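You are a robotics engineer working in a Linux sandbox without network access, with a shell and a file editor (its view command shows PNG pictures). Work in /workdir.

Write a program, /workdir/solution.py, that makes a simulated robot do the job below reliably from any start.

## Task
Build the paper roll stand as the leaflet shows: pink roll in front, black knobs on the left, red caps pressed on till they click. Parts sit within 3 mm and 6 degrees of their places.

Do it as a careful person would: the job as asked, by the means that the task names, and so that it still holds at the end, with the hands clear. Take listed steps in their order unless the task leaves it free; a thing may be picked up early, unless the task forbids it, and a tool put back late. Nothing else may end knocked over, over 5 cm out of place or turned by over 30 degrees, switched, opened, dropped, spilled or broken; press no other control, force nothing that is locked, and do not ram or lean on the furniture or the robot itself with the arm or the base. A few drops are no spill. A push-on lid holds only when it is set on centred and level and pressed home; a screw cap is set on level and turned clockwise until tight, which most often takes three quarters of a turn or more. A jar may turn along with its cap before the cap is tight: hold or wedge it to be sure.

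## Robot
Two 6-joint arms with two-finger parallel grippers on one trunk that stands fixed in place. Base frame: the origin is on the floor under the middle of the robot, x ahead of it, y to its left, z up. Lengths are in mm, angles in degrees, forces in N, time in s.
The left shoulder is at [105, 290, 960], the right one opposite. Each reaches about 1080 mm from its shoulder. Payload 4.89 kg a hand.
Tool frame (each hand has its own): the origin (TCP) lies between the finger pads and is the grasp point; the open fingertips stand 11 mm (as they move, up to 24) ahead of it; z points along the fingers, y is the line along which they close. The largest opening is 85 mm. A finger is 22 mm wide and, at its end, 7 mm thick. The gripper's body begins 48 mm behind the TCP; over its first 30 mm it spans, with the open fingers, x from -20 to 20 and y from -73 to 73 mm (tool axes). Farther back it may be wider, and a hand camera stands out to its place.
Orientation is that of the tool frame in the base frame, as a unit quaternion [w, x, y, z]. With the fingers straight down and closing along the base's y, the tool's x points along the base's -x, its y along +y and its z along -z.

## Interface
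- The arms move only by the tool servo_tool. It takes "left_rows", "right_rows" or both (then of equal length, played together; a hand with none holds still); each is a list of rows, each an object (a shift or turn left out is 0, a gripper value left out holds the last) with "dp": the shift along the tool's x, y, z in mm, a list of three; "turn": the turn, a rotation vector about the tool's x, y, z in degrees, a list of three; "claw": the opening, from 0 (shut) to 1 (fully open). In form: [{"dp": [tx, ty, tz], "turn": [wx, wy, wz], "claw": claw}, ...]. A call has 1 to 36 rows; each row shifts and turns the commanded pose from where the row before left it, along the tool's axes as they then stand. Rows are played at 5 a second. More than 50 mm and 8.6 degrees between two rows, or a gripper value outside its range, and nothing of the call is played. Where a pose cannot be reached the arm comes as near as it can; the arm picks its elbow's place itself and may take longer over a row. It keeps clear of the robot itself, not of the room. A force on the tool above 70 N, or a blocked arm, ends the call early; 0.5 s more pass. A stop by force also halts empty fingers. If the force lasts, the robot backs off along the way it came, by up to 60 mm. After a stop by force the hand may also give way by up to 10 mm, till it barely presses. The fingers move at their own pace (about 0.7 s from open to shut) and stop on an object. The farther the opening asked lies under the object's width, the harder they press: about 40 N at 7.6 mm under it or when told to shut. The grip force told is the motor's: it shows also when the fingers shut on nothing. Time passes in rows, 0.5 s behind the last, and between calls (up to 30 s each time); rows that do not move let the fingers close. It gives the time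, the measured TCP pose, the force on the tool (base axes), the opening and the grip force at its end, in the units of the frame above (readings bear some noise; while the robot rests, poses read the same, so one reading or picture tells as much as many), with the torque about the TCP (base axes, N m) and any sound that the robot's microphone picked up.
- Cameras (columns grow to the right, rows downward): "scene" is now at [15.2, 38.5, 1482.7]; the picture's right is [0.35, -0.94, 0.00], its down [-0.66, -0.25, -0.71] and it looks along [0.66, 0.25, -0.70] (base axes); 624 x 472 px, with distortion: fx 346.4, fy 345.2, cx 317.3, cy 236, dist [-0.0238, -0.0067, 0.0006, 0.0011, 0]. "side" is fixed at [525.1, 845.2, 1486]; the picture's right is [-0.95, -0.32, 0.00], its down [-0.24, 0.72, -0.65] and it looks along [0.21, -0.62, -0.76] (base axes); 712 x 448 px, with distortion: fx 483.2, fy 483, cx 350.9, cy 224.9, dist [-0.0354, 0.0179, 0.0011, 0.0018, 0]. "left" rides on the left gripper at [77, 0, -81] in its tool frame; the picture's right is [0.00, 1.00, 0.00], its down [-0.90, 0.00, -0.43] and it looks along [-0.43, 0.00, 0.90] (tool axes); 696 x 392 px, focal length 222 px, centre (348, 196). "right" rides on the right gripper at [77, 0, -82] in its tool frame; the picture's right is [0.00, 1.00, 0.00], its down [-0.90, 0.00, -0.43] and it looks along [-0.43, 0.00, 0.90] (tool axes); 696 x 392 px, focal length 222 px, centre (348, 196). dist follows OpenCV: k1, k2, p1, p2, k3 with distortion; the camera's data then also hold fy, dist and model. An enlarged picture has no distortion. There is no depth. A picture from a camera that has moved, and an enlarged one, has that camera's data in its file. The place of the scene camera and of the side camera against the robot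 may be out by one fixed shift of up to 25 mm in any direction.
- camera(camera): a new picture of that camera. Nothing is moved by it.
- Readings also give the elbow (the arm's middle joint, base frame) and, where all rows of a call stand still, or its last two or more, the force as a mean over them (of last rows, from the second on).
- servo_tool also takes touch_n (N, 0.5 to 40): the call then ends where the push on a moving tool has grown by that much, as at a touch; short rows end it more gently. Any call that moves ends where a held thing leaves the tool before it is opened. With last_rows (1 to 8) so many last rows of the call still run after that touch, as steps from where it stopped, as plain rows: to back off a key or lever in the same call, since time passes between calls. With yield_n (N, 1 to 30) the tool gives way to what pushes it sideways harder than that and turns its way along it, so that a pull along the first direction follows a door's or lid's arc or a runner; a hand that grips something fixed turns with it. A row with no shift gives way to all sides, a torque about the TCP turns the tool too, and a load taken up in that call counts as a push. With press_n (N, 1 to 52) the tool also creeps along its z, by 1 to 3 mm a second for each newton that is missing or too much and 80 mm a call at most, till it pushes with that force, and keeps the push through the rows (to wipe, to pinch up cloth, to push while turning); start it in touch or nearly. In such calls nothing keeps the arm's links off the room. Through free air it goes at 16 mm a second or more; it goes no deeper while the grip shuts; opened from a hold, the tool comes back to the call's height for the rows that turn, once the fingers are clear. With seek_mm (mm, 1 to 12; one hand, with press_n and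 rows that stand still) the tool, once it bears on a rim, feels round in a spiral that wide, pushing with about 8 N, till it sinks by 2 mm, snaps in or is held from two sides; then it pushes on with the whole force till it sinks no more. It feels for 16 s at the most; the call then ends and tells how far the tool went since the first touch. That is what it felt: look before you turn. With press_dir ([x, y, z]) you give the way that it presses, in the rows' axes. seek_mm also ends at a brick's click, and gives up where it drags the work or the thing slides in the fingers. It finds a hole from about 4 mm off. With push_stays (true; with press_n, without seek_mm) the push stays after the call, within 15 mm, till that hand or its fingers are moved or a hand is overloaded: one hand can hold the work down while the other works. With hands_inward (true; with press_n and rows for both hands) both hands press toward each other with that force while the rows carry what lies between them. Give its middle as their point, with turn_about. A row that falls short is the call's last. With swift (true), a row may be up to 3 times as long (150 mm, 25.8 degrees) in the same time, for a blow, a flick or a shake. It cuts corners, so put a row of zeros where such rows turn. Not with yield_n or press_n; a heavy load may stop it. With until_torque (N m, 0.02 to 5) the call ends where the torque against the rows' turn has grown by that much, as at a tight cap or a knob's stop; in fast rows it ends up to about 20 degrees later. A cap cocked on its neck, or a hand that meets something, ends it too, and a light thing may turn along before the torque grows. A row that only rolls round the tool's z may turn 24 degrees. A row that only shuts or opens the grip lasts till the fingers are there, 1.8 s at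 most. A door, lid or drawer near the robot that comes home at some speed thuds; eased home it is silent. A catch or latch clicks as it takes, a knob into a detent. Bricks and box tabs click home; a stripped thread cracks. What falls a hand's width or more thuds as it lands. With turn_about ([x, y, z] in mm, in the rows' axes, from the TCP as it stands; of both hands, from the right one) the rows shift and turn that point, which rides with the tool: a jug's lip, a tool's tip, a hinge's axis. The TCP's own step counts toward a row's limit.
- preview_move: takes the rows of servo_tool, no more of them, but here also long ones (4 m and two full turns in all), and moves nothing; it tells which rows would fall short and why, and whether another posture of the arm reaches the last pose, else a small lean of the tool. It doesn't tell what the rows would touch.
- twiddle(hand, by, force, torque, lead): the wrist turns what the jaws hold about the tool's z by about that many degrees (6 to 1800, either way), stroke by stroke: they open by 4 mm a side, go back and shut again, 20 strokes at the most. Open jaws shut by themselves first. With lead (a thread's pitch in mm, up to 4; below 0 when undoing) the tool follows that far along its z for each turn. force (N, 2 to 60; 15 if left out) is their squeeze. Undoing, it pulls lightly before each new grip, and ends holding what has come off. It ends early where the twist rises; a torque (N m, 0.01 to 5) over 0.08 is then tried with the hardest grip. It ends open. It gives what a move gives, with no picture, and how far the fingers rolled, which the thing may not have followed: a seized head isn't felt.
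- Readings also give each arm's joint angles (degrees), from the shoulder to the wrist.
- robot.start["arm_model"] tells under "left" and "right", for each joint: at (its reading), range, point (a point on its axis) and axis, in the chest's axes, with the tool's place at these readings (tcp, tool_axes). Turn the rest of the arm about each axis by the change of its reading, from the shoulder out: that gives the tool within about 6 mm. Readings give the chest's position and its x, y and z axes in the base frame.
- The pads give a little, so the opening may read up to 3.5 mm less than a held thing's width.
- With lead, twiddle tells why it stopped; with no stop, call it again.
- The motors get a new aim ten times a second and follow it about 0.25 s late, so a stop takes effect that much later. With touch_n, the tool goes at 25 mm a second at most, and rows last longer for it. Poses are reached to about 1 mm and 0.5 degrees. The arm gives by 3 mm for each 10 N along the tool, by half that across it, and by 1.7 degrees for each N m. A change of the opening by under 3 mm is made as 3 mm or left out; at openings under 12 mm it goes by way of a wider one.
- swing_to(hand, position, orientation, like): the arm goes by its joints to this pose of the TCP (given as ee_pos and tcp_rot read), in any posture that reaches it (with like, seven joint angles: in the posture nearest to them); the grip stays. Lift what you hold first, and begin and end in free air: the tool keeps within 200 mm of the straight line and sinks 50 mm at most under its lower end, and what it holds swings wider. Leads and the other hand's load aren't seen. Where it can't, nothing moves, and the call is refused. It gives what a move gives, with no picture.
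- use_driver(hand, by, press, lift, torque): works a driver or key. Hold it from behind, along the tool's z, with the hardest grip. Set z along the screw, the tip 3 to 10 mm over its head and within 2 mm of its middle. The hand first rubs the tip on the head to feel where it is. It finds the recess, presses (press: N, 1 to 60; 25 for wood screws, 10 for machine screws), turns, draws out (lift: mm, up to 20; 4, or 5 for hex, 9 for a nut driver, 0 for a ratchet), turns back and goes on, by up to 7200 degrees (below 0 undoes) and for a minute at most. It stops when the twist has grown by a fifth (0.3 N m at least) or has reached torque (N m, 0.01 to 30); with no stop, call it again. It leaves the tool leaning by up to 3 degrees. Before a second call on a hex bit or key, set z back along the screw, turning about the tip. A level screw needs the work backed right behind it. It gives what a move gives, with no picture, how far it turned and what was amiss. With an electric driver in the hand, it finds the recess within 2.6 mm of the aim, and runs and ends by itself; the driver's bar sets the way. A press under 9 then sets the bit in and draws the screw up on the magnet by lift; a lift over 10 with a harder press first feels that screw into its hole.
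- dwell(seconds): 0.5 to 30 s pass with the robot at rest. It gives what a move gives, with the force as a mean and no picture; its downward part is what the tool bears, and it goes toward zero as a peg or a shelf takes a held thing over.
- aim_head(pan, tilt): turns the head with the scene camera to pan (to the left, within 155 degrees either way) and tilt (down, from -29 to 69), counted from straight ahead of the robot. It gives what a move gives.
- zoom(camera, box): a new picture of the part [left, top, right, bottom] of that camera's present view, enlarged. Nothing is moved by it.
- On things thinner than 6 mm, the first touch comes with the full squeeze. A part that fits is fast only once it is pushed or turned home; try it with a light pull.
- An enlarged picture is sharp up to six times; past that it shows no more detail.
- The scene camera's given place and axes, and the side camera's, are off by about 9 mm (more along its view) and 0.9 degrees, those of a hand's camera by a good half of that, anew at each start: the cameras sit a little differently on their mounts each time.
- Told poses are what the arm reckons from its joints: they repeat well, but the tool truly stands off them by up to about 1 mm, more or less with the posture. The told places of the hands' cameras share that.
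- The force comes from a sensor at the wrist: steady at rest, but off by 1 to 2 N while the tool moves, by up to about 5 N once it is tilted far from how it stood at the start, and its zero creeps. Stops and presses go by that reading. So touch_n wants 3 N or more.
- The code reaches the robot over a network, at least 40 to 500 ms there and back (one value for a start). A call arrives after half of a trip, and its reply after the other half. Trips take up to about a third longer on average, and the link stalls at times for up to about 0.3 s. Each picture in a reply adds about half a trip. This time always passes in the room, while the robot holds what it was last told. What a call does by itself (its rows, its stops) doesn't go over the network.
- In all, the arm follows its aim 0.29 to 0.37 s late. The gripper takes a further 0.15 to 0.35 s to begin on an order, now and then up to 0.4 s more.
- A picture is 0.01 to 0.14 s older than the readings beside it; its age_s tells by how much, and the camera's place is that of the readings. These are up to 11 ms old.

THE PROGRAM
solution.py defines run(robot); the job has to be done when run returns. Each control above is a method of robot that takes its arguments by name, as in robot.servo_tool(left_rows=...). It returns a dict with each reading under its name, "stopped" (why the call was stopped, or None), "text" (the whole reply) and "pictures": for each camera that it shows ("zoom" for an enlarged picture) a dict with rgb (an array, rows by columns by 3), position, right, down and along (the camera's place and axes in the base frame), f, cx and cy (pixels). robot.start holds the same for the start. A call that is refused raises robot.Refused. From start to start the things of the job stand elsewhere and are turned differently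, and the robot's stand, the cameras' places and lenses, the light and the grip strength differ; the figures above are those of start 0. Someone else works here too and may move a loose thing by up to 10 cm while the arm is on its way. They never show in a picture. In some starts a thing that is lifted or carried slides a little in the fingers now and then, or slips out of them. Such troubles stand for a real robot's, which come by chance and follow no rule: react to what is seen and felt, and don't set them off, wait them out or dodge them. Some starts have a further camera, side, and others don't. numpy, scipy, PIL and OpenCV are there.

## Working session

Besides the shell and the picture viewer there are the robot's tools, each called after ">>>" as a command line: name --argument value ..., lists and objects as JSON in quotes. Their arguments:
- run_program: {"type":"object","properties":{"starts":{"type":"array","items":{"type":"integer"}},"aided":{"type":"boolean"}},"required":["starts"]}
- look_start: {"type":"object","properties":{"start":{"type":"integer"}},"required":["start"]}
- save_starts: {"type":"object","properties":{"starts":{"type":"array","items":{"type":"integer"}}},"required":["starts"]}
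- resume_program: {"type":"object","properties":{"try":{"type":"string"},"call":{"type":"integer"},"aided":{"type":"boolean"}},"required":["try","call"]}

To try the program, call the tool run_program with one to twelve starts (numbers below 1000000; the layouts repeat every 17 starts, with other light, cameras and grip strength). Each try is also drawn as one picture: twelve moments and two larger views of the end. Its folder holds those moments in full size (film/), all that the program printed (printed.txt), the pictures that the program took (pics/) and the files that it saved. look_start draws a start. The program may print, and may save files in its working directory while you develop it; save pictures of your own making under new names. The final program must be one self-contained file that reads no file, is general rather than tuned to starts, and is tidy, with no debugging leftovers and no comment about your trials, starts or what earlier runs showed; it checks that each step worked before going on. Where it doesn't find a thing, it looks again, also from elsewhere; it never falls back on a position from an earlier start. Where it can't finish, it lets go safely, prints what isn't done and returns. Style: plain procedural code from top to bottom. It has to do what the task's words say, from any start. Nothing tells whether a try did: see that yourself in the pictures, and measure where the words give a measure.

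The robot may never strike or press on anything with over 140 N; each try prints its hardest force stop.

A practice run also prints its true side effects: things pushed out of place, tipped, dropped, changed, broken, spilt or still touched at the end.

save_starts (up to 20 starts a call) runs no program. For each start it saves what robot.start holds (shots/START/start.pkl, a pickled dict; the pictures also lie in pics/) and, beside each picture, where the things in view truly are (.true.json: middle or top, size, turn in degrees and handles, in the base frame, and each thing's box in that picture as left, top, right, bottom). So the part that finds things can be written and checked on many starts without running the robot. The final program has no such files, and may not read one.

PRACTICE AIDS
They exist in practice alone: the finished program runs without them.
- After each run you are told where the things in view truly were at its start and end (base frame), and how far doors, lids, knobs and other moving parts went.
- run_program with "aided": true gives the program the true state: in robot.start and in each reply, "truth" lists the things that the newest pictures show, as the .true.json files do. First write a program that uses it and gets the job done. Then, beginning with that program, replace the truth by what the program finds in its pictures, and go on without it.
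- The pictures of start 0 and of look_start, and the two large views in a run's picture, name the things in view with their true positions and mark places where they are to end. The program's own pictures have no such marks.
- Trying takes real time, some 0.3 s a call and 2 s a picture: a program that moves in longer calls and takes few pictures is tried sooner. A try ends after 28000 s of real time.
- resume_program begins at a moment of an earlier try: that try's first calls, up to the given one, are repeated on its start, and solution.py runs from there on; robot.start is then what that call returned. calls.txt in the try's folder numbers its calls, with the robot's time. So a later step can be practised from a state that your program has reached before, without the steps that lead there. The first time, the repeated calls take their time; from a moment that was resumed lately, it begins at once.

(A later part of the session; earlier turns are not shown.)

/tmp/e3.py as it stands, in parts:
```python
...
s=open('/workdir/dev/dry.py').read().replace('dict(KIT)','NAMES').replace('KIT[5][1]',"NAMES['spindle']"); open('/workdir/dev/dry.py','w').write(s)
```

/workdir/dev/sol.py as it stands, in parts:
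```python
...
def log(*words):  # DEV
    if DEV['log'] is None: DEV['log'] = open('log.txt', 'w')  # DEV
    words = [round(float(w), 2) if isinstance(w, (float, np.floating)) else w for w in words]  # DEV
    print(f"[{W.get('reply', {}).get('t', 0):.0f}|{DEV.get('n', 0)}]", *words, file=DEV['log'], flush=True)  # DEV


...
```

```bash
cd /workdir; cat src/f_handling.py
```

```text
# ---------------------------------------------------------------- gripping, seating and dragging

SPINDLE_GRIP = 60  # from the knob
PROBES = {'side': (0,), 'bar': (0, 2, -2, 4, -4, 6, -6)}  # shifts along the stand at which a part is tried


def pinch(width, pad_middle, z, y, cost):
    """A grip (the tool's pose in the part's frame) both ways round, by a spot 12 mm behind the fingertips."""
    origin = np.array(pad_middle, float) - unit(z) * (fingertip(width) - 12)
    return [(frame(origin, z, s * np.array(y, float)), cost) for s in BOTH]


def leaning(angle, toward):
    """Downward, leaning by that angle toward a level direction."""
    return np.sin(np.radians(angle)) * np.array(toward, float) - np.cos(np.radians(angle)) * Z


def side_grips():
    return [grip for lean in (0, -12, 12, -24, 24, -36, 36) for y in (0, -12, 12) for z, cost in ((76, 0), (84, 2))
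            for grip in pinch(20, (0, y, z), leaning(lean, Y), X, abs(lean) / 8 + abs(y) / 6 + cost)]


def post_grips():
    """Grips on a side's middle post, at a slant, so that it can be taken lying and set down standing."""
    grips = []
    for s, lean in itertools.product(BOTH, (45, 35, 55, 25, 10, -5, -20, -35)):
        z = leaning(90 - lean, -s * X)
        tip = np.array([s * (11 * abs(z[2]) - 8.5), 0, 71.5 + 11 * abs(z[0])])
        grips += pinch(POST, tip - 12 * z, z, Y, 3 + abs(lean - 45) / 15)
    return grips


def bar_grips():
    return [grip for lean in (0, -15, 15, -30, 30) for x in (0, -20, 20, -40, 40, -55, 55, -75, 75)
            for grip in pinch(12, (x, 0, 16.5 + abs(lean) / 9), leaning(lean, X), Y, abs(lean) / 6 + abs(x) / 12)]


def end_grips(angle, end, leans=(0, -15, 15, -30, 30, -42, 42)):
    """Grips near one end of a bar that lies rolled over by that angle; the leans count outward."""
    width, height = (22, 7.5) if angle % 180 else (12, 5.5)
    return [(shift(0, 0, 11) @ turn(X, -angle) @ G, cost + extra) for lean in leans for x, extra in ((45, 0), (58, 0), (95, 6))
            for G, cost in pinch(width, (end * x, 0, height + abs(lean) / 8), leaning(lean, -end * X), Y, abs(lean) / 6)]


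def roll_grips():
    """Grips near the middle, then some at the ends for a roll that lies awkwardly."""
    ways = [*itertools.product((0, -10, 10, -20, 20), (0, -12, 12, -24, 24, -36, 36), (0, -20, 20), (4, 7)),
            *itertools.product((0, -20, 20), (0, -24, 24, -45, 45), (-52, 52), [4])]
    return [(turn(X, swing) @ G, cost + abs(swing) / 5 + (height - 4) / 1.5) for swing, lean, x, height in ways
            for G, cost in pinch(52, (x, 0, height * np.cos(np.radians(lean))), leaning(lean, X), Y,
                                 abs(lean) / 8 + x * x / 200)]


def spindle_grips(any_way=False):
    """Grips on the shaft that let the camera sight along it from behind the knob, or any that can move it."""
    ways = list(itertools.product((0, -15, 15, -30, 30), (23, 19, 30) + (0, -15, -30) * any_way, [SPINDLE_GRIP], (4, 7)))
    ways += list(itertools.product((0, -25, 25), (0, -25, 25), (16, 110, 160), [5])) * any_way
    return [(turn(X, swing) @ G, cost + abs(swing) / 5 + (height - 4) / 2) for swing, lean, x, height in ways
            for G, cost in pinch(16, (x, 0, height), leaning(lean, X), Y, abs(lean - 23) / 6 + abs(x - SPINDLE_GRIP) / 8)
            if any_way or G[0, 0] < 0]


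def cap_grips(any_way=False):
    """Grips at a slant, so that a cap can be taken standing and pressed on, or any that can move it."""
    tips = [(40, 10.6, -8.4, 0), (30, 9, -9.5, 1.5), (50, 11.9, -7.1, 1.5), (50, 11.9, -4.4, 5), (60, 13, -5.5, 6)]
    grips = []
    for slant, x, depth, cost in tips + [(90, 11, -9, 6), (130, 10.1, -4.4, 6)] * any_way:
        z = leaning(90 - slant, -X)
        grips += [(G, cost + 3 * (G[2, 0] < 0)) for G, cost in pinch(26, [x, 0, depth] - 12 * z, z, Y, cost)]
    return grips + [(turn(X, s * 20) @ shift(0, 0, 5) @ G, cost + 6) for s in BOTH for G, cost in grips[-4:-2] * any_way]


def holds(name):
    """All the grips by which a part can be moved."""
    if KIND[name] == 'bar':
        return bar_grips() + [grip for angle in range(0, 360, 90) for end in BOTH for grip in end_grips(angle, end)]
    if KIND[name] == 'side':
        return side_grips() + post_grips()
    return roll_grips() if name in ROLLS else (cap_grips if KIND[name] == 'cap' else spindle_grips)(True)


def jaws(name, G):
    """The width of a part in a grip, and how much farther the fingers may open there."""
    if KIND[name] == 'side' and abs(G[1, 1]) > 0.7:
        return POST, 4
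    return 22 if KIND[name] == 'bar' and abs(G[2, 1]) > 0.7 else WIDTH[KIND[name]], 12


def reach_cost(hand, T, lift=45):
    """What it costs to work at T and just above it; infinite if that is out of reach."""
    spare, roll = posture(hand, T)[:2]
    spare = min(spare, posture(hand, shift(0, 0, lift) @ T)[0])
    if spare < 8 or abs(roll) > 160:
        return np.inf
    return max(0, 35 - spare) / 8 + max(0, abs(roll) - 100) / 20 + abs(roll) / 200


def on_table(name):
    """Whether a part lies on the table with all its length."""
    points = apply(pose_of(name), SKIN[KIND[name]])
    return points[:, 2].min() < W['table'] + 4 and (name not in ROLLS or pose_of(name)[2, 3] < W['table'] + 29)


def same_poses(name, T=None):
    """The poses to grip a part from that leave it as it lies; a round part gets its z upward."""
    T = pose_of(name) if T is None else T
    if KIND[name] in ('side', 'bar'):
        return [T]
    if abs(T[2, 0]) > 0.7:
        return [T @ turn(X, a) for a in range(0, 360, 20)]
    across = np.cross(Z, T[:3, 0])
    return [frame(T[:3, 3], np.cross(T[:3, 0], across), across)]


def choose_grip(hand, name, grips, goals, skip=(), spot=None):
    """The best way to take a part from where it lies, or from that spot, to one of the goals; None if there is none.

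    Gives the cost, the grip, the part's pose to start from, the goal and the opening to come with.
    """
    starts, options = same_poses(name, spot), []
    for G, cost in grips:
        takes = [(reach_cost(hand, T @ G), T) for T in starts if (T @ G)[2, 2] < -0.3]
        takes = [take for take in takes if take[0] < np.inf]
        puts = [(reach_cost(hand, T @ G) + extra, T) for T, extra in goals] if takes else []
        options += [(cost + a + b, G, start, goal) for a, start in takes for b, goal in puts if b < np.inf]
    best, known = None, {}

    def room(T, opening):
        key = T.round(2).tobytes()
        if key not in known:
            known[key] = clearance(hand, T, opening, [name, *skip], 8)
        return known[key]

    for cost, G, start, goal in sorted(options, key=lambda option: option[0]):
        if best and cost > best[0]:
            break
        width, spare = jaws(name, G)
        taking = room(start @ G, width + 5)
        putting = room(goal @ G, width + 5) if taking > -1 else -1
        cost += 2 * (max(0, 3 - taking) + max(0, 2 - putting))
        if putting > -1 and (not best or cost < best[0]):
            best = cost, G, start, goal, width + min(spare, 5 + np.clip(taking - 1, 0, 6))
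    if spot is None and len(grips) > 1: log('grip', name, len(options), *([best[0], best[1][:3, 3], 'z', (best[2] @ best[1])[:3, 2], 'room', room(best[2] @ best[1], 0), room(best[3] @ best[1], 0)] if best else ['none']))  # DEV
    return best


def raised(hand, T, height):
    return drawn_in(hand, shift(0, 0, height) @ T, 3)


def close_on(hand, width):
    set_fingers(hand, max(0, width - 9))
    log('closed', W[hand]['opening'], 'F', W[hand]['force'], W['reply'][hand + '_grip_force'])  # DEV
    if not width - 4 < W[hand]['opening'] < width + 2:
        raise Trouble('the grip missed')


def let_go(hand, gap=6.0, height=50):
    """Opens the fingers a little and lifts them off."""
    arm = W[hand]
    set_fingers(hand, arm['opening'] + min([gap] + [jaws(name, inv(T))[1] + 1 for name, T in arm['load'].items()]))
    arm['load'] = {}
    slide(hand, raised(hand, arm['aim'], height), 15)


def able_hands(name, grips, goals, skip=()):
    return [hand for hand in W['hands'] if choose_grip(hand, name, grips, goals, skip)]


def hand_for(name, grips, goals, skip=()):
    """A hand that can take a part to one of the goals, made ready for it."""
    hands = able_hands(name, grips, goals, skip)
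    if not hands:
        W['lost'].append(name)
        raise Trouble(f'neither hand can take {name} where it is to go')
    take_over(hands[0])
    return hands[0]


def pick_up(hand, name, grips, goals, skip=(), riders=(), lift=40):
    """Takes a part, after a last look at it, with a grip that suits one of the goals; gives that goal's number."""
    kind = KIND[name]
    choice = choose_grip(hand, name, grips, goals, [*skip, *riders])
    if choice is None:
        raise Trouble(f'{name} cannot be gripped where it lies')
    G, start, goal, opening = choice[1:]
    W['parts'][name]['T'] = start
    travel(hand, raised(hand, start @ G, 55), 60 if kind in ('side', 'bar', 'spindle') else 85)
    views = [snap(hand)]
    seen = track(name, views, ON_TABLE[:2] if abs(start[2, 0]) > 0.7 else ON_TABLE)
    grip = pose_of(name) @ G
    for rider in riders:
        W['parts'][rider]['T'] = pose_of(name) @ inv(start) @ pose_of(rider)
    moved = max(apart(start @ G, grip)) > (2.5 if kind == 'bar' and seen < 0.8 else 6)
    if moved or not seen or not colour_agrees(kind, pose_of(name), views, 0):
        W['lost'] += [name, *riders]
        raise Trouble(f'{name} is not where it was')
    slide(hand, drawn_in(hand, shift(42 * unit(Z - grip[2, 1] * grip[:3, 1])) @ grip, 3), opening=opening)
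    if slide(hand, grip, 5, touch_n=6) and apart(W[hand]['T'], grip)[0] > 3:
        W['lost'] += [name, *riders]
        raise Trouble(f'the fingers met something on their way to {name}')
    close_on(hand, jaws(name, G)[0])
    into_hand = inv(W[hand]['T'] @ shift(0, (inv(W[hand]['T']) @ grip)[1, 3], 0))
    W[hand].update({'load': {held: into_hand @ pose_of(held) for held in (name, *riders)},
                    'held width': W[hand]['opening'], 'taken from': pose_of(name)})
    if slide(hand, raised(hand, grip, lift), 10):
        raise Trouble(f'{name} could not be lifted')
    log('lifted', name, 'F', W[hand]['force'], W['reply'][hand + '_wrist_torque'])  # DEV
    return next(k for k, (T, _) in enumerate(goals) if T is goal)


def tool_for(hand, name, T):
    return T @ inv(W[hand]['load'][name])


def lay_down(hand, name, T):
    """Sets the held part down at T and lets go of it."""
    travel(hand, raised(hand, tool_for(hand, name, T), 42))
    try:
        track_in_hand(hand, name, [snap(hand)])
    except Trouble:
        W['lost'] += list(W[hand]['load'])
    slide(hand, tool_for(hand, name, shift(0, 0, 38 if name in W['lost'] else 8) @ T), 10)
    slide(hand, tool_for(hand, name, shift(0, 0, -5) @ T), 3, touch_n=4)
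    change, held = T @ inv(pose_of(name)), list(W[hand]['load'])
    poses = [change @ pose_of(n) for n in held]
    let_go(hand, 10, 60)
    for n, pose in zip(held, poses):
        W['parts'][n]['T'] = pose


def put_away(hand, name, T):
    """Lays the held part down at T and looks where it has come to rest."""
    lay_down(hand, name, T)
    set_fingers(hand, 85)
    if not track(name, [snap(hand)], far=25, angle=12):
        W['lost'].append(name)
        raise Trouble(f'{name} did not stay where it was laid')


def riders_of(name):
    """What goes along with a part: the spindle in a roll."""
    return [W['threaded'][name]] if name in W['threaded'] else []


def move_to_table(name, grips, spots):
    """Takes a part to one of the spots; gives that spot's number."""
    hand = hand_for(name, grips, spots, riders_of(name))
    k = pick_up(hand, name, grips, spots, riders=riders_of(name))
    put_away(hand, name, spots[k][0])
    return k


def outside(points):
    """How far each point lies outside the part of the table between the kit and the leaflet."""
    return np.maximum(0, (points[:, :2] @ W['hull'][:, :2].T + W['hull'][:, 2]).max(1))


def beyond_table(points):
    return outside(points).max()


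def centred(name, lie):
    return shift(-apply(lie, SKIN[KIND[name]]).mean(0) * [1, 1, 0]) @ lie


def free_spots(name, lie, hands=HANDS):
    """The roomiest poses on the table, near one of the hands, for a part that rests in the given way, with costs."""
    lie, group, spots = centred(name, lie), [name, *riders_of(name)], []
    points = np.vstack([apply(lie @ inv(pose_of(name)) @ pose_of(n), SKIN[KIND[n]][::7]) for n in group])
    for yaw in range(0, 360, 45):
        options = []
        for x, y in itertools.product(range(-360, 361, 40), range(-260, 101, 20)):
            T = W['table frame'] @ shift(x, y, 0) @ turn(Z, yaw)
            out, far = beyond_table(apply(T, points)), min(norm((T[:3, 3] - shoulder(hand))[:2]) for hand in hands)
            if out < 35 and beyond_table(T[None, :3, 3]) < 12 and far < 980:
                gap = gap_to_parts(apply(T, points), group, 80)
                cost = (80 - gap) / 8 + out / 5 + np.hypot(x, y) / 200 + max(0, far - 860) / 15
                options += [(T @ lie, cost)] * int(gap > 15)
        spots += sorted(options, key=lambda option: option[1])[:2]
    return spots


def board_spots(name, lie):
    """Free poses on the base board for a part that rests in the given way, with their costs."""
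    poses = [pose_of('base') @ shift(x, 0, 24) @ turn(Z, yaw) @ centred(name, lie)
             for x in (-25, 25) for yaw in range(0, 360, 30)]
    gaps = [gap_to_parts(apply(T, SKIN[KIND[name]]), [name, 'base'], 40) for T in poses]
    return [(T, (40 - gap) / 8) for T, gap in zip(poses, gaps) if gap > 8]


def serving(name, spots, hands, grips, goals, skip=()):
    """Those spots from which one of the hands can take a part on to a goal, with the cost of that added."""
    ways = [[way[0] for way in (choose_grip(hand, name, grips, goals, skip, T) for hand in hands) if way] for T, _ in spots]
    return [(T, cost + min(onward)) for (T, cost), onward in zip(spots, ways) if onward]


def top_presses(name):
    """Tool poses that rest the shut fingertips on top of a part, with their costs."""
    T, kind = pose_of(name), KIND[name]
    points, axes = apply(T, SKIN[kind]), shift(apply(T, CORE[kind][0])) @ turn(Z, heading(T[:, 0]))
    tips = np.array([(9.5 * a, 6 * b, fingertip(0)) for a in BOTH for b in BOTH])
    tools = []
    for x, y, lean, swing, yaw in itertools.product((0, -50, 50), (0, -4, 4), (0, -25, 25), (0, -15, 15), range(0, 360, 90)):
        spot = apply(axes, [x, y, 0])
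        under = points[norm((points - spot)[:, :2], axis=1) < 8]
        if len(under):
            G = axes @ turn(Y, lean) @ turn(X, swing) @ turn(Z, yaw) @ frame([0, 0, 0], -Z, Y)
            corners = apply(G, tips)
            lowest = corners[corners[:, 2] < corners[:, 2].min() + 0.5].mean(0)
            cost = abs(x) / 25 + abs(y) / 4 + abs(lean) / 12 + abs(swing) / 5
            tools.append((shift(np.r_[spot[:2], under[:, 2].max()] - lowest) @ G, cost))
    return sorted(tools, key=lambda tool: tool[1])


def ways_out(name):
    """Free shifts along the table after which a part can be gripped, best first."""
    start, ways = pose_of(name), []
    points = apply(start, SKIN[KIND[name]][::3])
    least = min(4, gap_to_parts(points, [name, 'leaflet']) - 1)
    for angle, end, length in itertools.product((0, -15, 15, -30, 30, -60, 60, 90), BOTH, (35, 70, 120, 190)):
        move = end * length * turn(Z, heading(start[:, 0]) + angle)[:3, 0]
        out = beyond_table((middle_of(name) + move)[None])
        if out < 12 and all(gap_to_parts(points + t * move, [name, 'leaflet'], 8) > least for t in np.arange(0.1, 1.05, 0.1)):
            T = shift(move) @ start
            costs = [way[0] for way in (choose_grip(hand, name, holds(name), [(T, 0)], (), T) for hand in HANDS) if way]
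            ways += [(min(costs) + length / 25 + abs(angle) / 15 + out / 4, move)] if costs else []
    return [move for _, move in sorted(ways, key=lambda way: way[0])]


def slide_free(name):
    """Draws a part that lies too close to others for a grip away from them, with the fingertips on its top."""
    for move, hand, (G, _) in itertools.product(ways_out(name)[:12], W['hands'], top_presses(name)):
        if all(reach_cost(hand, T) < np.inf and clearance(hand, T, 0, [name], 8) > 0.5
               for T in (shift(t * move) @ G for t in (0, 1, 0.5))):
            break
    else:
        raise Trouble(f'{name} cannot be got at')
    log('slide free', name, move, hand, G[:3, 3], G[:3, 2])  # DEV
    take_over(hand)
    travel(hand, shift(0, 0, 25) @ G, 0)
    W['lost'].append(name)
    slide(hand, shift(0, 0, -6) @ G, 3, touch_n=5)
    play(hand, spaced(W[hand]['aim'], shift(move) @ W[hand]['aim'], 6), loaded=True)
    log('   slid', W[hand]['force'])  # DEV
    W['parts'][name]['T'] = shift(move) @ pose_of(name)
    slide(hand, raised(hand, W[hand]['aim'], 60), 10)


def stand_up(name, grips, goals):
    """Stands a fallen side up on the base board, after laying it there first if it lies awkwardly."""
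    upright = serving(name, board_spots(name, np.eye(4)), W['hands'], grips, goals)
    if not able_hands(name, post_grips(), upright):
        flat = board_spots(name, shift(0, 0, 10) @ turn(Y, -90 * np.sign(pose_of(name)[2, 0])))
        move_to_table(name, post_grips(), serving(name, flat, W['hands'], post_grips(), upright))
    move_to_table(name, post_grips(), upright)


def meeting_poses(giver, end, angle, new_angle):
    """Poses of a bar between the hands, over the table if that can be.

    The face that is up looks toward the giver and the next one toward the taker; if both are the same,
    the giver's end points toward it.
    """
    side = np.sign(shoulder(giver)[1])
    T = turn(Z, 90 * side * end) @ turn(X, angle)
    if new_angle != angle:
        faces = frame([0, 0, 0], turn(X, -angle)[:3, 2], turn(X, -new_angle)[:3, 2])
        T = frame([0, 0, 0], Z + side * Y, Z - side * Y) @ inv(faces)
    middles = np.array(list(itertools.product((540, 620, 700, 780), (-110, 0, 110), [W['table'] + 230])))
    return [(shift(middle) @ turn(Z, yaw) @ T, abs(yaw) / 25 + beyond_table(middle[None]) / 25 + abs(middle[1]) / 200)
            for middle in middles for yaw in (0, -25, 25)]


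def hand_over(taker, name, meeting, G):
    """The other hand brings the part to the meeting pose, where the taker takes it with the grip G."""
    giver = other(taker)
    travel(giver, tool_for(giver, name, meeting))
    track_in_hand(giver, name, [snap(giver)])
    grip = pose_of(name) @ G
    travel(taker, grip @ shift(0, 0, -55), 45)
    if slide(taker, grip, 5, touch_n=6) and apart(W[taker]['T'], grip)[0] > 3:
        raise Trouble(f'the fingers met something on their way to {name}')
    close_on(taker, jaws(name, G)[0])
    W[taker].update({'load': {name: inv(G)}, 'held width': W[taker]['opening'], 'taken from': W[giver]['taken from']})
    W[giver]['load'] = {}
    set_fingers(giver, 45)
    slide(giver, W[giver]['aim'] @ shift(0, 0, -70))
    park(giver)


def turn_over(name, grips, goals):
    """Gives a fallen bar a quarter turn toward upright by passing it to the other hand, and back if need be."""
    angle = 90 * (round(np.degrees(np.arctan2(*pose_of(name)[2, 1:3])) / 90) % 4)
    new_angle = 0 if angle % 180 else 90
    for back, giver, end in itertools.product((False, True), W['hands'], BOTH):
        taker, giving = other(giver), end_grips(angle, end)
        if not choose_grip(giver, name, giving, [(pose_of(name), 0)]):
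            continue
        spots = free_spots(name, LIES['bar'][new_angle // 90][0], [giver if back else taker])
        spots = spots if new_angle else serving(name, spots, W['hands'], grips, goals)
        legs = [(taker, end_grips(new_angle, -end), spots)]
        if back:
            retaking = end_grips(new_angle, end, [42])
            meetings = serving(name, meeting_poses(taker, -end, new_angle, new_angle), [giver], retaking, spots)
            legs = [(taker, end_grips(new_angle, -end, [42]), meetings), (giver, retaking, spots)]
        meetings = serving(name, meeting_poses(giver, end, angle, new_angle), [taker], *legs[0][1:])
        if choose_grip(giver, name, giving, meetings):
            break
    else:
        W['lost'].append(name)
        raise Trouble(f'{name} cannot be turned over')
    take_over(taker)
    take_over(giver)
    place = meetings[pick_up(giver, name, giving, meetings)][0]
    for taker, taking, onward in legs:
        G, _, goal = choose_grip(taker, name, taking, onward, (), place)[1:4]
        hand_over(taker, name, place, G)
        place = goal
    W[taker]['taken from'] = place
    put_away(taker, name, place)


def seat(hand, name, place, depth):
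    """Lowers the held part by that depth into its place on the stand, feeling for the way in if need be."""
    def goal(height, along=0.0):
        return tool_for(hand, name, pose_of('base') @ shift(along, 0, height) @ place)

    def short():
        return (W[hand]['T'] - goal(0))[2, 3]

    for attempt in range(5):
        track_in_hand(hand, name, [hover(hand, lambda: goal(depth + 20))])
        slide(hand, goal(depth + 4), 10)
        for along in PROBES.get(KIND[name], (0, 2, -2)):
            if along:
                slide(hand, shift(0, 0, 4) @ W[hand]['T'])
                slide(hand, goal(short(), along), 3, touch_n=6)
            slide(hand, goal(-5, along), 3, touch_n=5)
            log('seat', name, along, (inv(place) @ inv(pose_of('base')) @ pose_of(name))[:3, 3], W[hand]['force'])  # DEV
            if short() < (6 if 'roll' in name else 2.5):
                return
        if attempt and KIND[name] == 'side':
            play(hand, [W[hand]['aim']] * 3, press_n=10, seek_mm=4, press_dir=(W[hand]['T'][:3, :3].T @ -Z).tolist())
            log('seek', name, (inv(place) @ inv(pose_of('base')) @ pose_of(name))[:3, 3])  # DEV
            if short() < 2.5:
                return
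        slide(hand, shift(0, 0, depth + 20 - short()) @ W[hand]['T'], 8)
    W['lost'] += list(W[hand]['load'])
    raise Trouble(f'{name} does not go into its place')


def strike_off(*names):
    W['built'] = [name for name in W['built'] if name not in names]


def enter(name, place):
    """Notes that a part is built in."""
    W['parts'][name]['T'] = pose_of('base') @ place
    W['places'][name] = place
    strike_off(name)
    W['built'].append(name)


def on_stand(name):
    """A part's pose in the stand's frame."""
    return inv(pose_of('base')) @ pose_of(name)


def misfit(name, views):
    """Measures a built-in part; gives how far its worse end lies from its place, infinite if it is not seen."""
    place, kind = pose_of('base') @ W['places'][name], KIND[name]
    freedom = np.eye(6)[{'side': [2, 0, 1, 5, 4, 3], 'bar': [2, 4]}.get(kind, [0, 2, 1])]
    if not track(name, views, freedom, axes=place @ shift(np.mean(BOUNDS[kind], 0))):
        return np.inf
    ends = np.array(BOUNDS[kind])
    return norm(apply(pose_of(name), ends) - apply(place, ends), axis=1).max()


def inspect(hand, names, doubt=2.0):
    """The misfits of built-in parts, seen from two sides and, where that leaves a doubt, from more."""
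    views, corners = [], np.array(list(itertools.product((-115, 115), (-85, 85), (20, 105))))
    for x, y, aside in ((-70, -120, 0), (120, 0, 0), (-130, 10, -30), (70, -130, 30)):
        target = pose_of('base')[:3, 3] + W['table frame'][:3, :3] @ [x, y, 60]
        view = look_from_above(hand, target, 220, aside, apply(pose_of('base'), corners))
        if not track_stand(view):
            view = find_stand(hand)
        views.append((view, inv(pose_of('base')) @ view['levelled']))
        if len(views) > 1:
            misfits = [misfit(name, [dict(v, T=pose_of('base') @ T) for v, T in views]) for name in names]
            log('misfits', dict(zip(names, np.round(misfits, 1).tolist())))  # DEV
            if max(misfits) < doubt:
                break
    return misfits


def lies_at(name, place, within):
    """Whether a part lies that near to a place on the stand."""
    ends = np.array(BOUNDS[KIND[name]])
    return norm(apply(on_stand(name), ends) - apply(place, ends), axis=1).max() < within


def bring_in(kind, place, grips, depth):
    """Takes one of two like parts, a fallen one first, and lowers it into the place; gives it and its way round."""
    def urgency(name):
        if pose_of(name)[2, 2] > 0.99 and pose_of(name)[2, 3] < W['table'] + 5:
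            return 1 if able_hands(name, grips, goals) else 2, norm(middle_of(name) - goals[0][0][:3, 3])
        return 0 if able_hands(name, holds(name), [(pose_of(name), 0)]) else 3, -middle_of(name)[2]

    goals = [(pose_of('base') @ place @ turn(Z, a), 0) for a in (0, 180)]
    name = min((name for name in NAMES[kind] if name not in W['built']), key=urgency)
    for _ in range(3):
        if able_hands(name, grips, goals):
            break
        if pose_of(name)[2, 2] < 0.8:
            (stand_up if kind == 'side' else turn_over)(name, grips, goals)
        else:
            move_to_table(name, holds(name), serving(name, free_spots(name, np.eye(4)), W['hands'], grips, goals))
    hand = hand_for(name, grips, goals)
    place = place @ turn(Z, 180 * pick_up(hand, name, grips, goals))
    seat(hand, name, place, depth)
    let_go(hand)
    return name, place


def build_in(kind, place, grips, depth):
    """Fills the place of a side or a bar, unless one has fallen right into it, and measures the result."""
    there = [(name, T) for name in NAMES[kind] for T in (place, place @ turn(Z, 180)) if lies_at(name, T, 3)]
    name, place = there[0] if there else bring_in(kind, place, grips, depth)
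    enter(name, place)
    if inspect(W['hands'][0], [name])[0] > 3:
        strike_off(name)
        W['lost'].append(name)
        raise Trouble(f'{name} does not sit in its place')
    enter(name, place)
```

```bash
cd /workdir; cat dev/l.py; sed -n '30,110p' runs/030_start112/log.txt | cut -c1-240; ls runs/030_start112; tail -30 runs/030_start112/printed.txt
```

```text
"""python dev/l.py run from to : compact log"""
import sys,glob,re
d=glob.glob(f'/workdir/runs/{sys.argv[1]}')[0]; a,b=(int(x) for x in (sys.argv[2:]+['0','99999'][len(sys.argv)-2:])[:2])
prev=None
for l in open(d+'/log.txt'):
    m=re.match(r'\[(\d+)\|(\d+)\] (.*)',l)
    if not m or not a<=int(m[1])<=b: continue
    s=re.sub(r' +',' ',m[3]); s=re.sub(r'(\d+\.\d)\d+',r'\1',s) if not s.startswith(('search','track','in hand','stand','knob')) else re.sub(r'(\d\d+)\.\d*',r'\1',s)
    s=s.replace('[ ','[').replace(' ]',']')
    if s.startswith('grip') and ' 0 none' in s or s==prev or s.startswith((' as gripped','lifted',' dragging')): continue
    if s.startswith('stand') and float(s.split()[-3] if 'view' in s else 0)>0.6: s='stand ok v'+s.split()[-1]
    if s.startswith('search'): s=' '.join(s.split()[:14])
    s=s.replace('stopped in row','stop').replace('the force on the tool changed by as much as was asked','touch').replace("{'touch_n': ","{")
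    prev=re.sub(r' +',' ',m[3]) if False else s
    print(m[1],s[:150])
[62|18] stand [ 0.27 -0.28  0.36] [-0.07  0.03 -0.05] 0.99 view 9
[66|20]     left {'touch_n': 6} [916.7 320.9 787.6] F [-0.6  1.   2.4] w 32.5 stopped in row 8 (left hand): the force on the tool changed by as much as was asked
[66|20] TROUBLE the fingers met something on their way to the stand
[74|25] stand [-0.3  -1.64  1.74] [ 0.23 -0.91 -0.92] 0.11 view 10
[74|25] stand [12.97 17.39  0.2 ] [-0.02  0.14 -0.63] 0.6 view 10
[74|25] stand [13.31 52.06  0.29] [ 0.1   0.02 -0.57] 0.98 view 10
[74|25] stand cost inf 8.58 5.07
[81|26] drag [952.72 197.13] -98.35 -> [875.56 236.54 739.69] 0 grip [-104.2    -3.13   38.31] [ 0.    0.26 -0.97]
[84|28] stand [ 0.31  0.64 -0.12] [0.02 0.07 0.03] 0.99 view 11
[88|30]     left {'touch_n': 6} [964.6 299.9 777.7] F [ 0.2  0.5 -0.3] w 31.9 
[90|31] closed 21.7 F [ 0.8  3.4 -0.5] 36.3
[93|32]    dragging [ 5.3 -0.4 -0.4] [-0.03, -0.09, 0.82] 22.8 1.47 1.61
[100|37] stand [ 0.32  0.49 -0.33] [-0.17  0.02  3.48] 0.87 view 12
[100|37] grip side 1 36 0.15 [ 0.    0.   88.15] z [ 0.  0. -1.] room 8 8
[100|37] grip side 1 0 none
[100|37] grip side 2 40 0.13 [ 0.    0.   88.15] z [ 0.  0. -1.] room 5.59 8
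[100|37] grip side 2 0 none
[100|37] grip side 1 36 0.15 [ 0.    0.   88.15] z [ 0.  0. -1.] room 8 8
[100|37] grip side 1 0 none
[100|37] grip side 1 36 0.15 [ 0.    0.   88.15] z [ 0.  0. -1.] room 8 8
[100|37] grip side 1 0 none
[102|38] grip side 1 36 0.15 [ 0.    0.   88.15] z [ 0.  0. -1.] room 8 8
[106|40] track side 1 [ 0.37 -0.03  0.  ] [0.   0.   0.03] 0.78 view 13
[111|42]     left {'touch_n': 6} [848.9  52.4 827.9] F [ 0.  -0.1  0.1] w 30.8 
[113|43] closed 19.9 F [-1.   0.3  2. ] 32.9
[115|44] lifted side 1 F [ 0.2  0.1 -2. ] [0.0, 0.03, -0.02]
[121|48] stand [-0.04  1.04  0.36] [-0.08  0.13  0.02] 0.69 view 14
[121|48] stand [ 0.03 14.07  0.23] [-0.    0.1   0.09] 0.94 view 14
[123|50] stand [-0.16 -0.08 -0.11] [-0.07  0.03 -0.06] 0.99 view 15
[123|50] in hand side 1 [-0.11 -0.   -0.18] [-0.   -0.06 -0.  ] 0.84 view 15
[128|52]     left {'touch_n': 5} [896.9 317.3 837.9] F [-0.6  0.   0.2] w 19.9 stopped in row 8 (left hand): the force on the tool changed by as much as was asked
[128|52] seat side 1 0 [-0.29  0.19 -0.29] [-0.6  0.   0.2]
[134|56] stand [ 0.33  0.14 -0.8 ] [-0.01 -0.13  0.04] 0.82 view 16
[137|58] stand [-0.43  0.55  0.53] [0.06 0.14 0.06] 0.86 view 17
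[137|58] track side 1 [-0.13  0.33  0.09] [0.08 0.09 0.12] 0.86 view 16
[137|58] misfits {'side 1': 0.3}
[137|58] grip side 2 30 0.13 [ 0.    0.   88.15] z [ 0.  0. -1.] room 8 8
[137|58] grip side 2 10 6.99 [ 0.    7.14 85.83] z [ 0.59 -0.01 -0.81] room 8 8
[137|58] grip side 2 30 0.13 [ 0.    0.   88.15] z [ 0.  0. -1.] room 8 8
[137|58] grip side 2 10 6.99 [ 0.    7.14 85.83] z [ 0.59 -0.01 -0.81] room 8 8
[137|58] grip side 2 30 0.13 [ 0.    0.   88.15] z [ 0.  0. -1.] room 8 8
[137|58] grip side 2 10 6.99 [ 0.    7.14 85.83] z [ 0.59 -0.01 -0.81] room 8 8
[139|59] grip side 2 30 0.13 [ 0.    0.   88.15] z [ 0.  0. -1.] room 8 8
[143|61] track side 2 [0.03 0.26 0.  ] [ 0.  0. -0.] 0.88 view 18
[147|63]     left {'touch_n': 6} [787.8 -11.4 826.7] F [0.4 0.2 0.1] w 31.2 
[149|64] closed 19.9 F [-0.5  0.3  2.4] 31.5
[151|65] lifted side 2 F [ 0.4  0.5 -2.2] [-0.05, 0.04, -0.02]
[154|67] stand [-0.12 -0.7   0.31] [ 0.13  0.12 -0.03] 0.82 view 19
[154|67] in hand side 2 [-0.24  0.   -0.05] [-0.    0.06 -0.  ] 0.86 view 19
[158|69]     left {'touch_n': 5} [888.3 151.9 837.1] F [-0.4  0.3  0.1] w 19.9 stopped in row 8 (left hand): the force on the tool changed by as much as was asked
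[158|69] seat side 2 0 [ 0.14 -0.18  0.3 ] [-0.4  0.3  0.1]
[165|73] stand [ 0.1   0.62 -0.07] [ 0.1  -0.1  -0.02] 0.84 view 20
[168|75] stand [0.16 0.39 0.53] [ 0.07  0.04 -0.02] 0.86 view 21
[168|75] track side 2 [-0.06 -0.   -0.01] [ 0.02 -0.02 -0.11] 0.9 view 20
[168|75] misfits {'side 2': 0.2}
[168|75] grip bar 1 0 none
[168|75] grip bar 1 0 none
[168|75] grip bar 2 0 none
[168|75] grip bar 2 0 none
[168|75] grip bar 1 0 none
[168|75] grip bar 1 0 none
[168|75] grip bar 1 0 none
[168|75] grip bar 1 0 none
[168|75] TROUBLE neither hand can take bar 1 where it is to go
[175|78] stand [ 0.06 -0.94  0.17] [ 0.03  0.07 -0.01] 0.84 view 22
[182|82] track bar 2 [0.19 0.16 0.  ] [ 0.    0.   -0.02] 0.94 view 23
[182|82] search bar 1 [749.23 266.58 739.32] up [0. 0. 1.] [0.93 0.93 0.92 0.7  0.7  0.62 0.59 0.47 0.38 0.33]
[188|86] search bar 1 [749.83 266.45 738.91] up [0.   0.02 1.  ] [0.94 0.94 0.94 0.94 0.84 0.83 0.7  0.7  0.64 0.63]
[188|86] grip bar 1 174 0.87 [ 0.    0.   28.84] z [ 0.02 -0.   -1.  ] room 5.79 5.79
[188|86] grip bar 1 50 3.03 [48.19  0.   30.3 ] z [ 0.04  0.25 -0.97] room 5.31 5.31
[188|86] grip bar 1 0 none
[188|86] grip bar 1 0 none
[188|86] grip bar 2 0 none
[188|86] grip bar 2 0 none
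[188|86] grip bar 1 0 none
[188|86] grip bar 1 0 none
[188|86] grip bar 1 0 none
[188|86] grip bar 1 0 none
[188|86] TROUBLE neither hand can take bar 1 where it is to go
[202|89] stand [-0.47 -0.04 -0.07] [0.04 0.13 0.12] 0.82 view 27
[208|93] track bar 2 [ 0.03 -0.07  0.  ] [0. 0. 0.] 0.92 view 28
calls.txt
film
film.png
log.txt
pics
printed.txt
solution.py
views.pkl
bring_within_reach: the fingers met something on their way to the stand
build_in: neither hand can take bar 1 where it is to go
build_in: neither hand can take bar 1 where it is to go
build_in: neither hand can take bar 1 where it is to go
build_in: neither hand can take bar 1 where it is to go
build_in: neither hand can take bar 1 where it is to go
build_in: neither hand can take bar 1 where it is to go
build_in: neither hand can take bar 1 where it is to go
build_in: neither hand can take bar 1 where it is to go
build_in: neither hand can take bar 1 where it is to go
build_in: neither hand can take bar 1 where it is to go
Not finished: neither hand can take bar 1 where it is to go.  Parts not built in: bar 1, bar 2, pink roll, brown roll, spindle 1, spindle 2, cap 1, cap 2
```

```bash
cd /workdir; cat > /tmp/mv.py <<'E'
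import glob,re
for d in sorted(glob.glob('runs/0[12][0-9]_*')+glob.glob('runs/030_*')):
    try: L=open(d+'/log.txt').read().splitlines()
    except: continue
    built=0; lastdrag=-100; out=[]
    for l in L:
        m=re.match(r'\[(\d+)\|(\d+)\] (.*)',l)
        if not m: continue
        t=int(m[1]); s=m[3]
        if s.startswith('seat'): built=s.split()[1]+s.split()[2]
        if 'dragging' in s: lastdrag=t
        k=re.match(r'stand \[([^\]]*)\] \[([^\]]*)\] ([\d.]+)',s)
        if k and float(k[3])>0.7:
            v=[float(x) for x in k[1].split()]
            if (v[0]**2+v[1]**2)**.5>9 and t-lastdrag>15: out.append((t,built,round(v[0]),round(v[1])))
    if out: print(d,out)
E
python /tmp/mv.py
```

```text
runs/030_start112 [(74, 0, 13, 52), (121, 0, 0, 14)]
```

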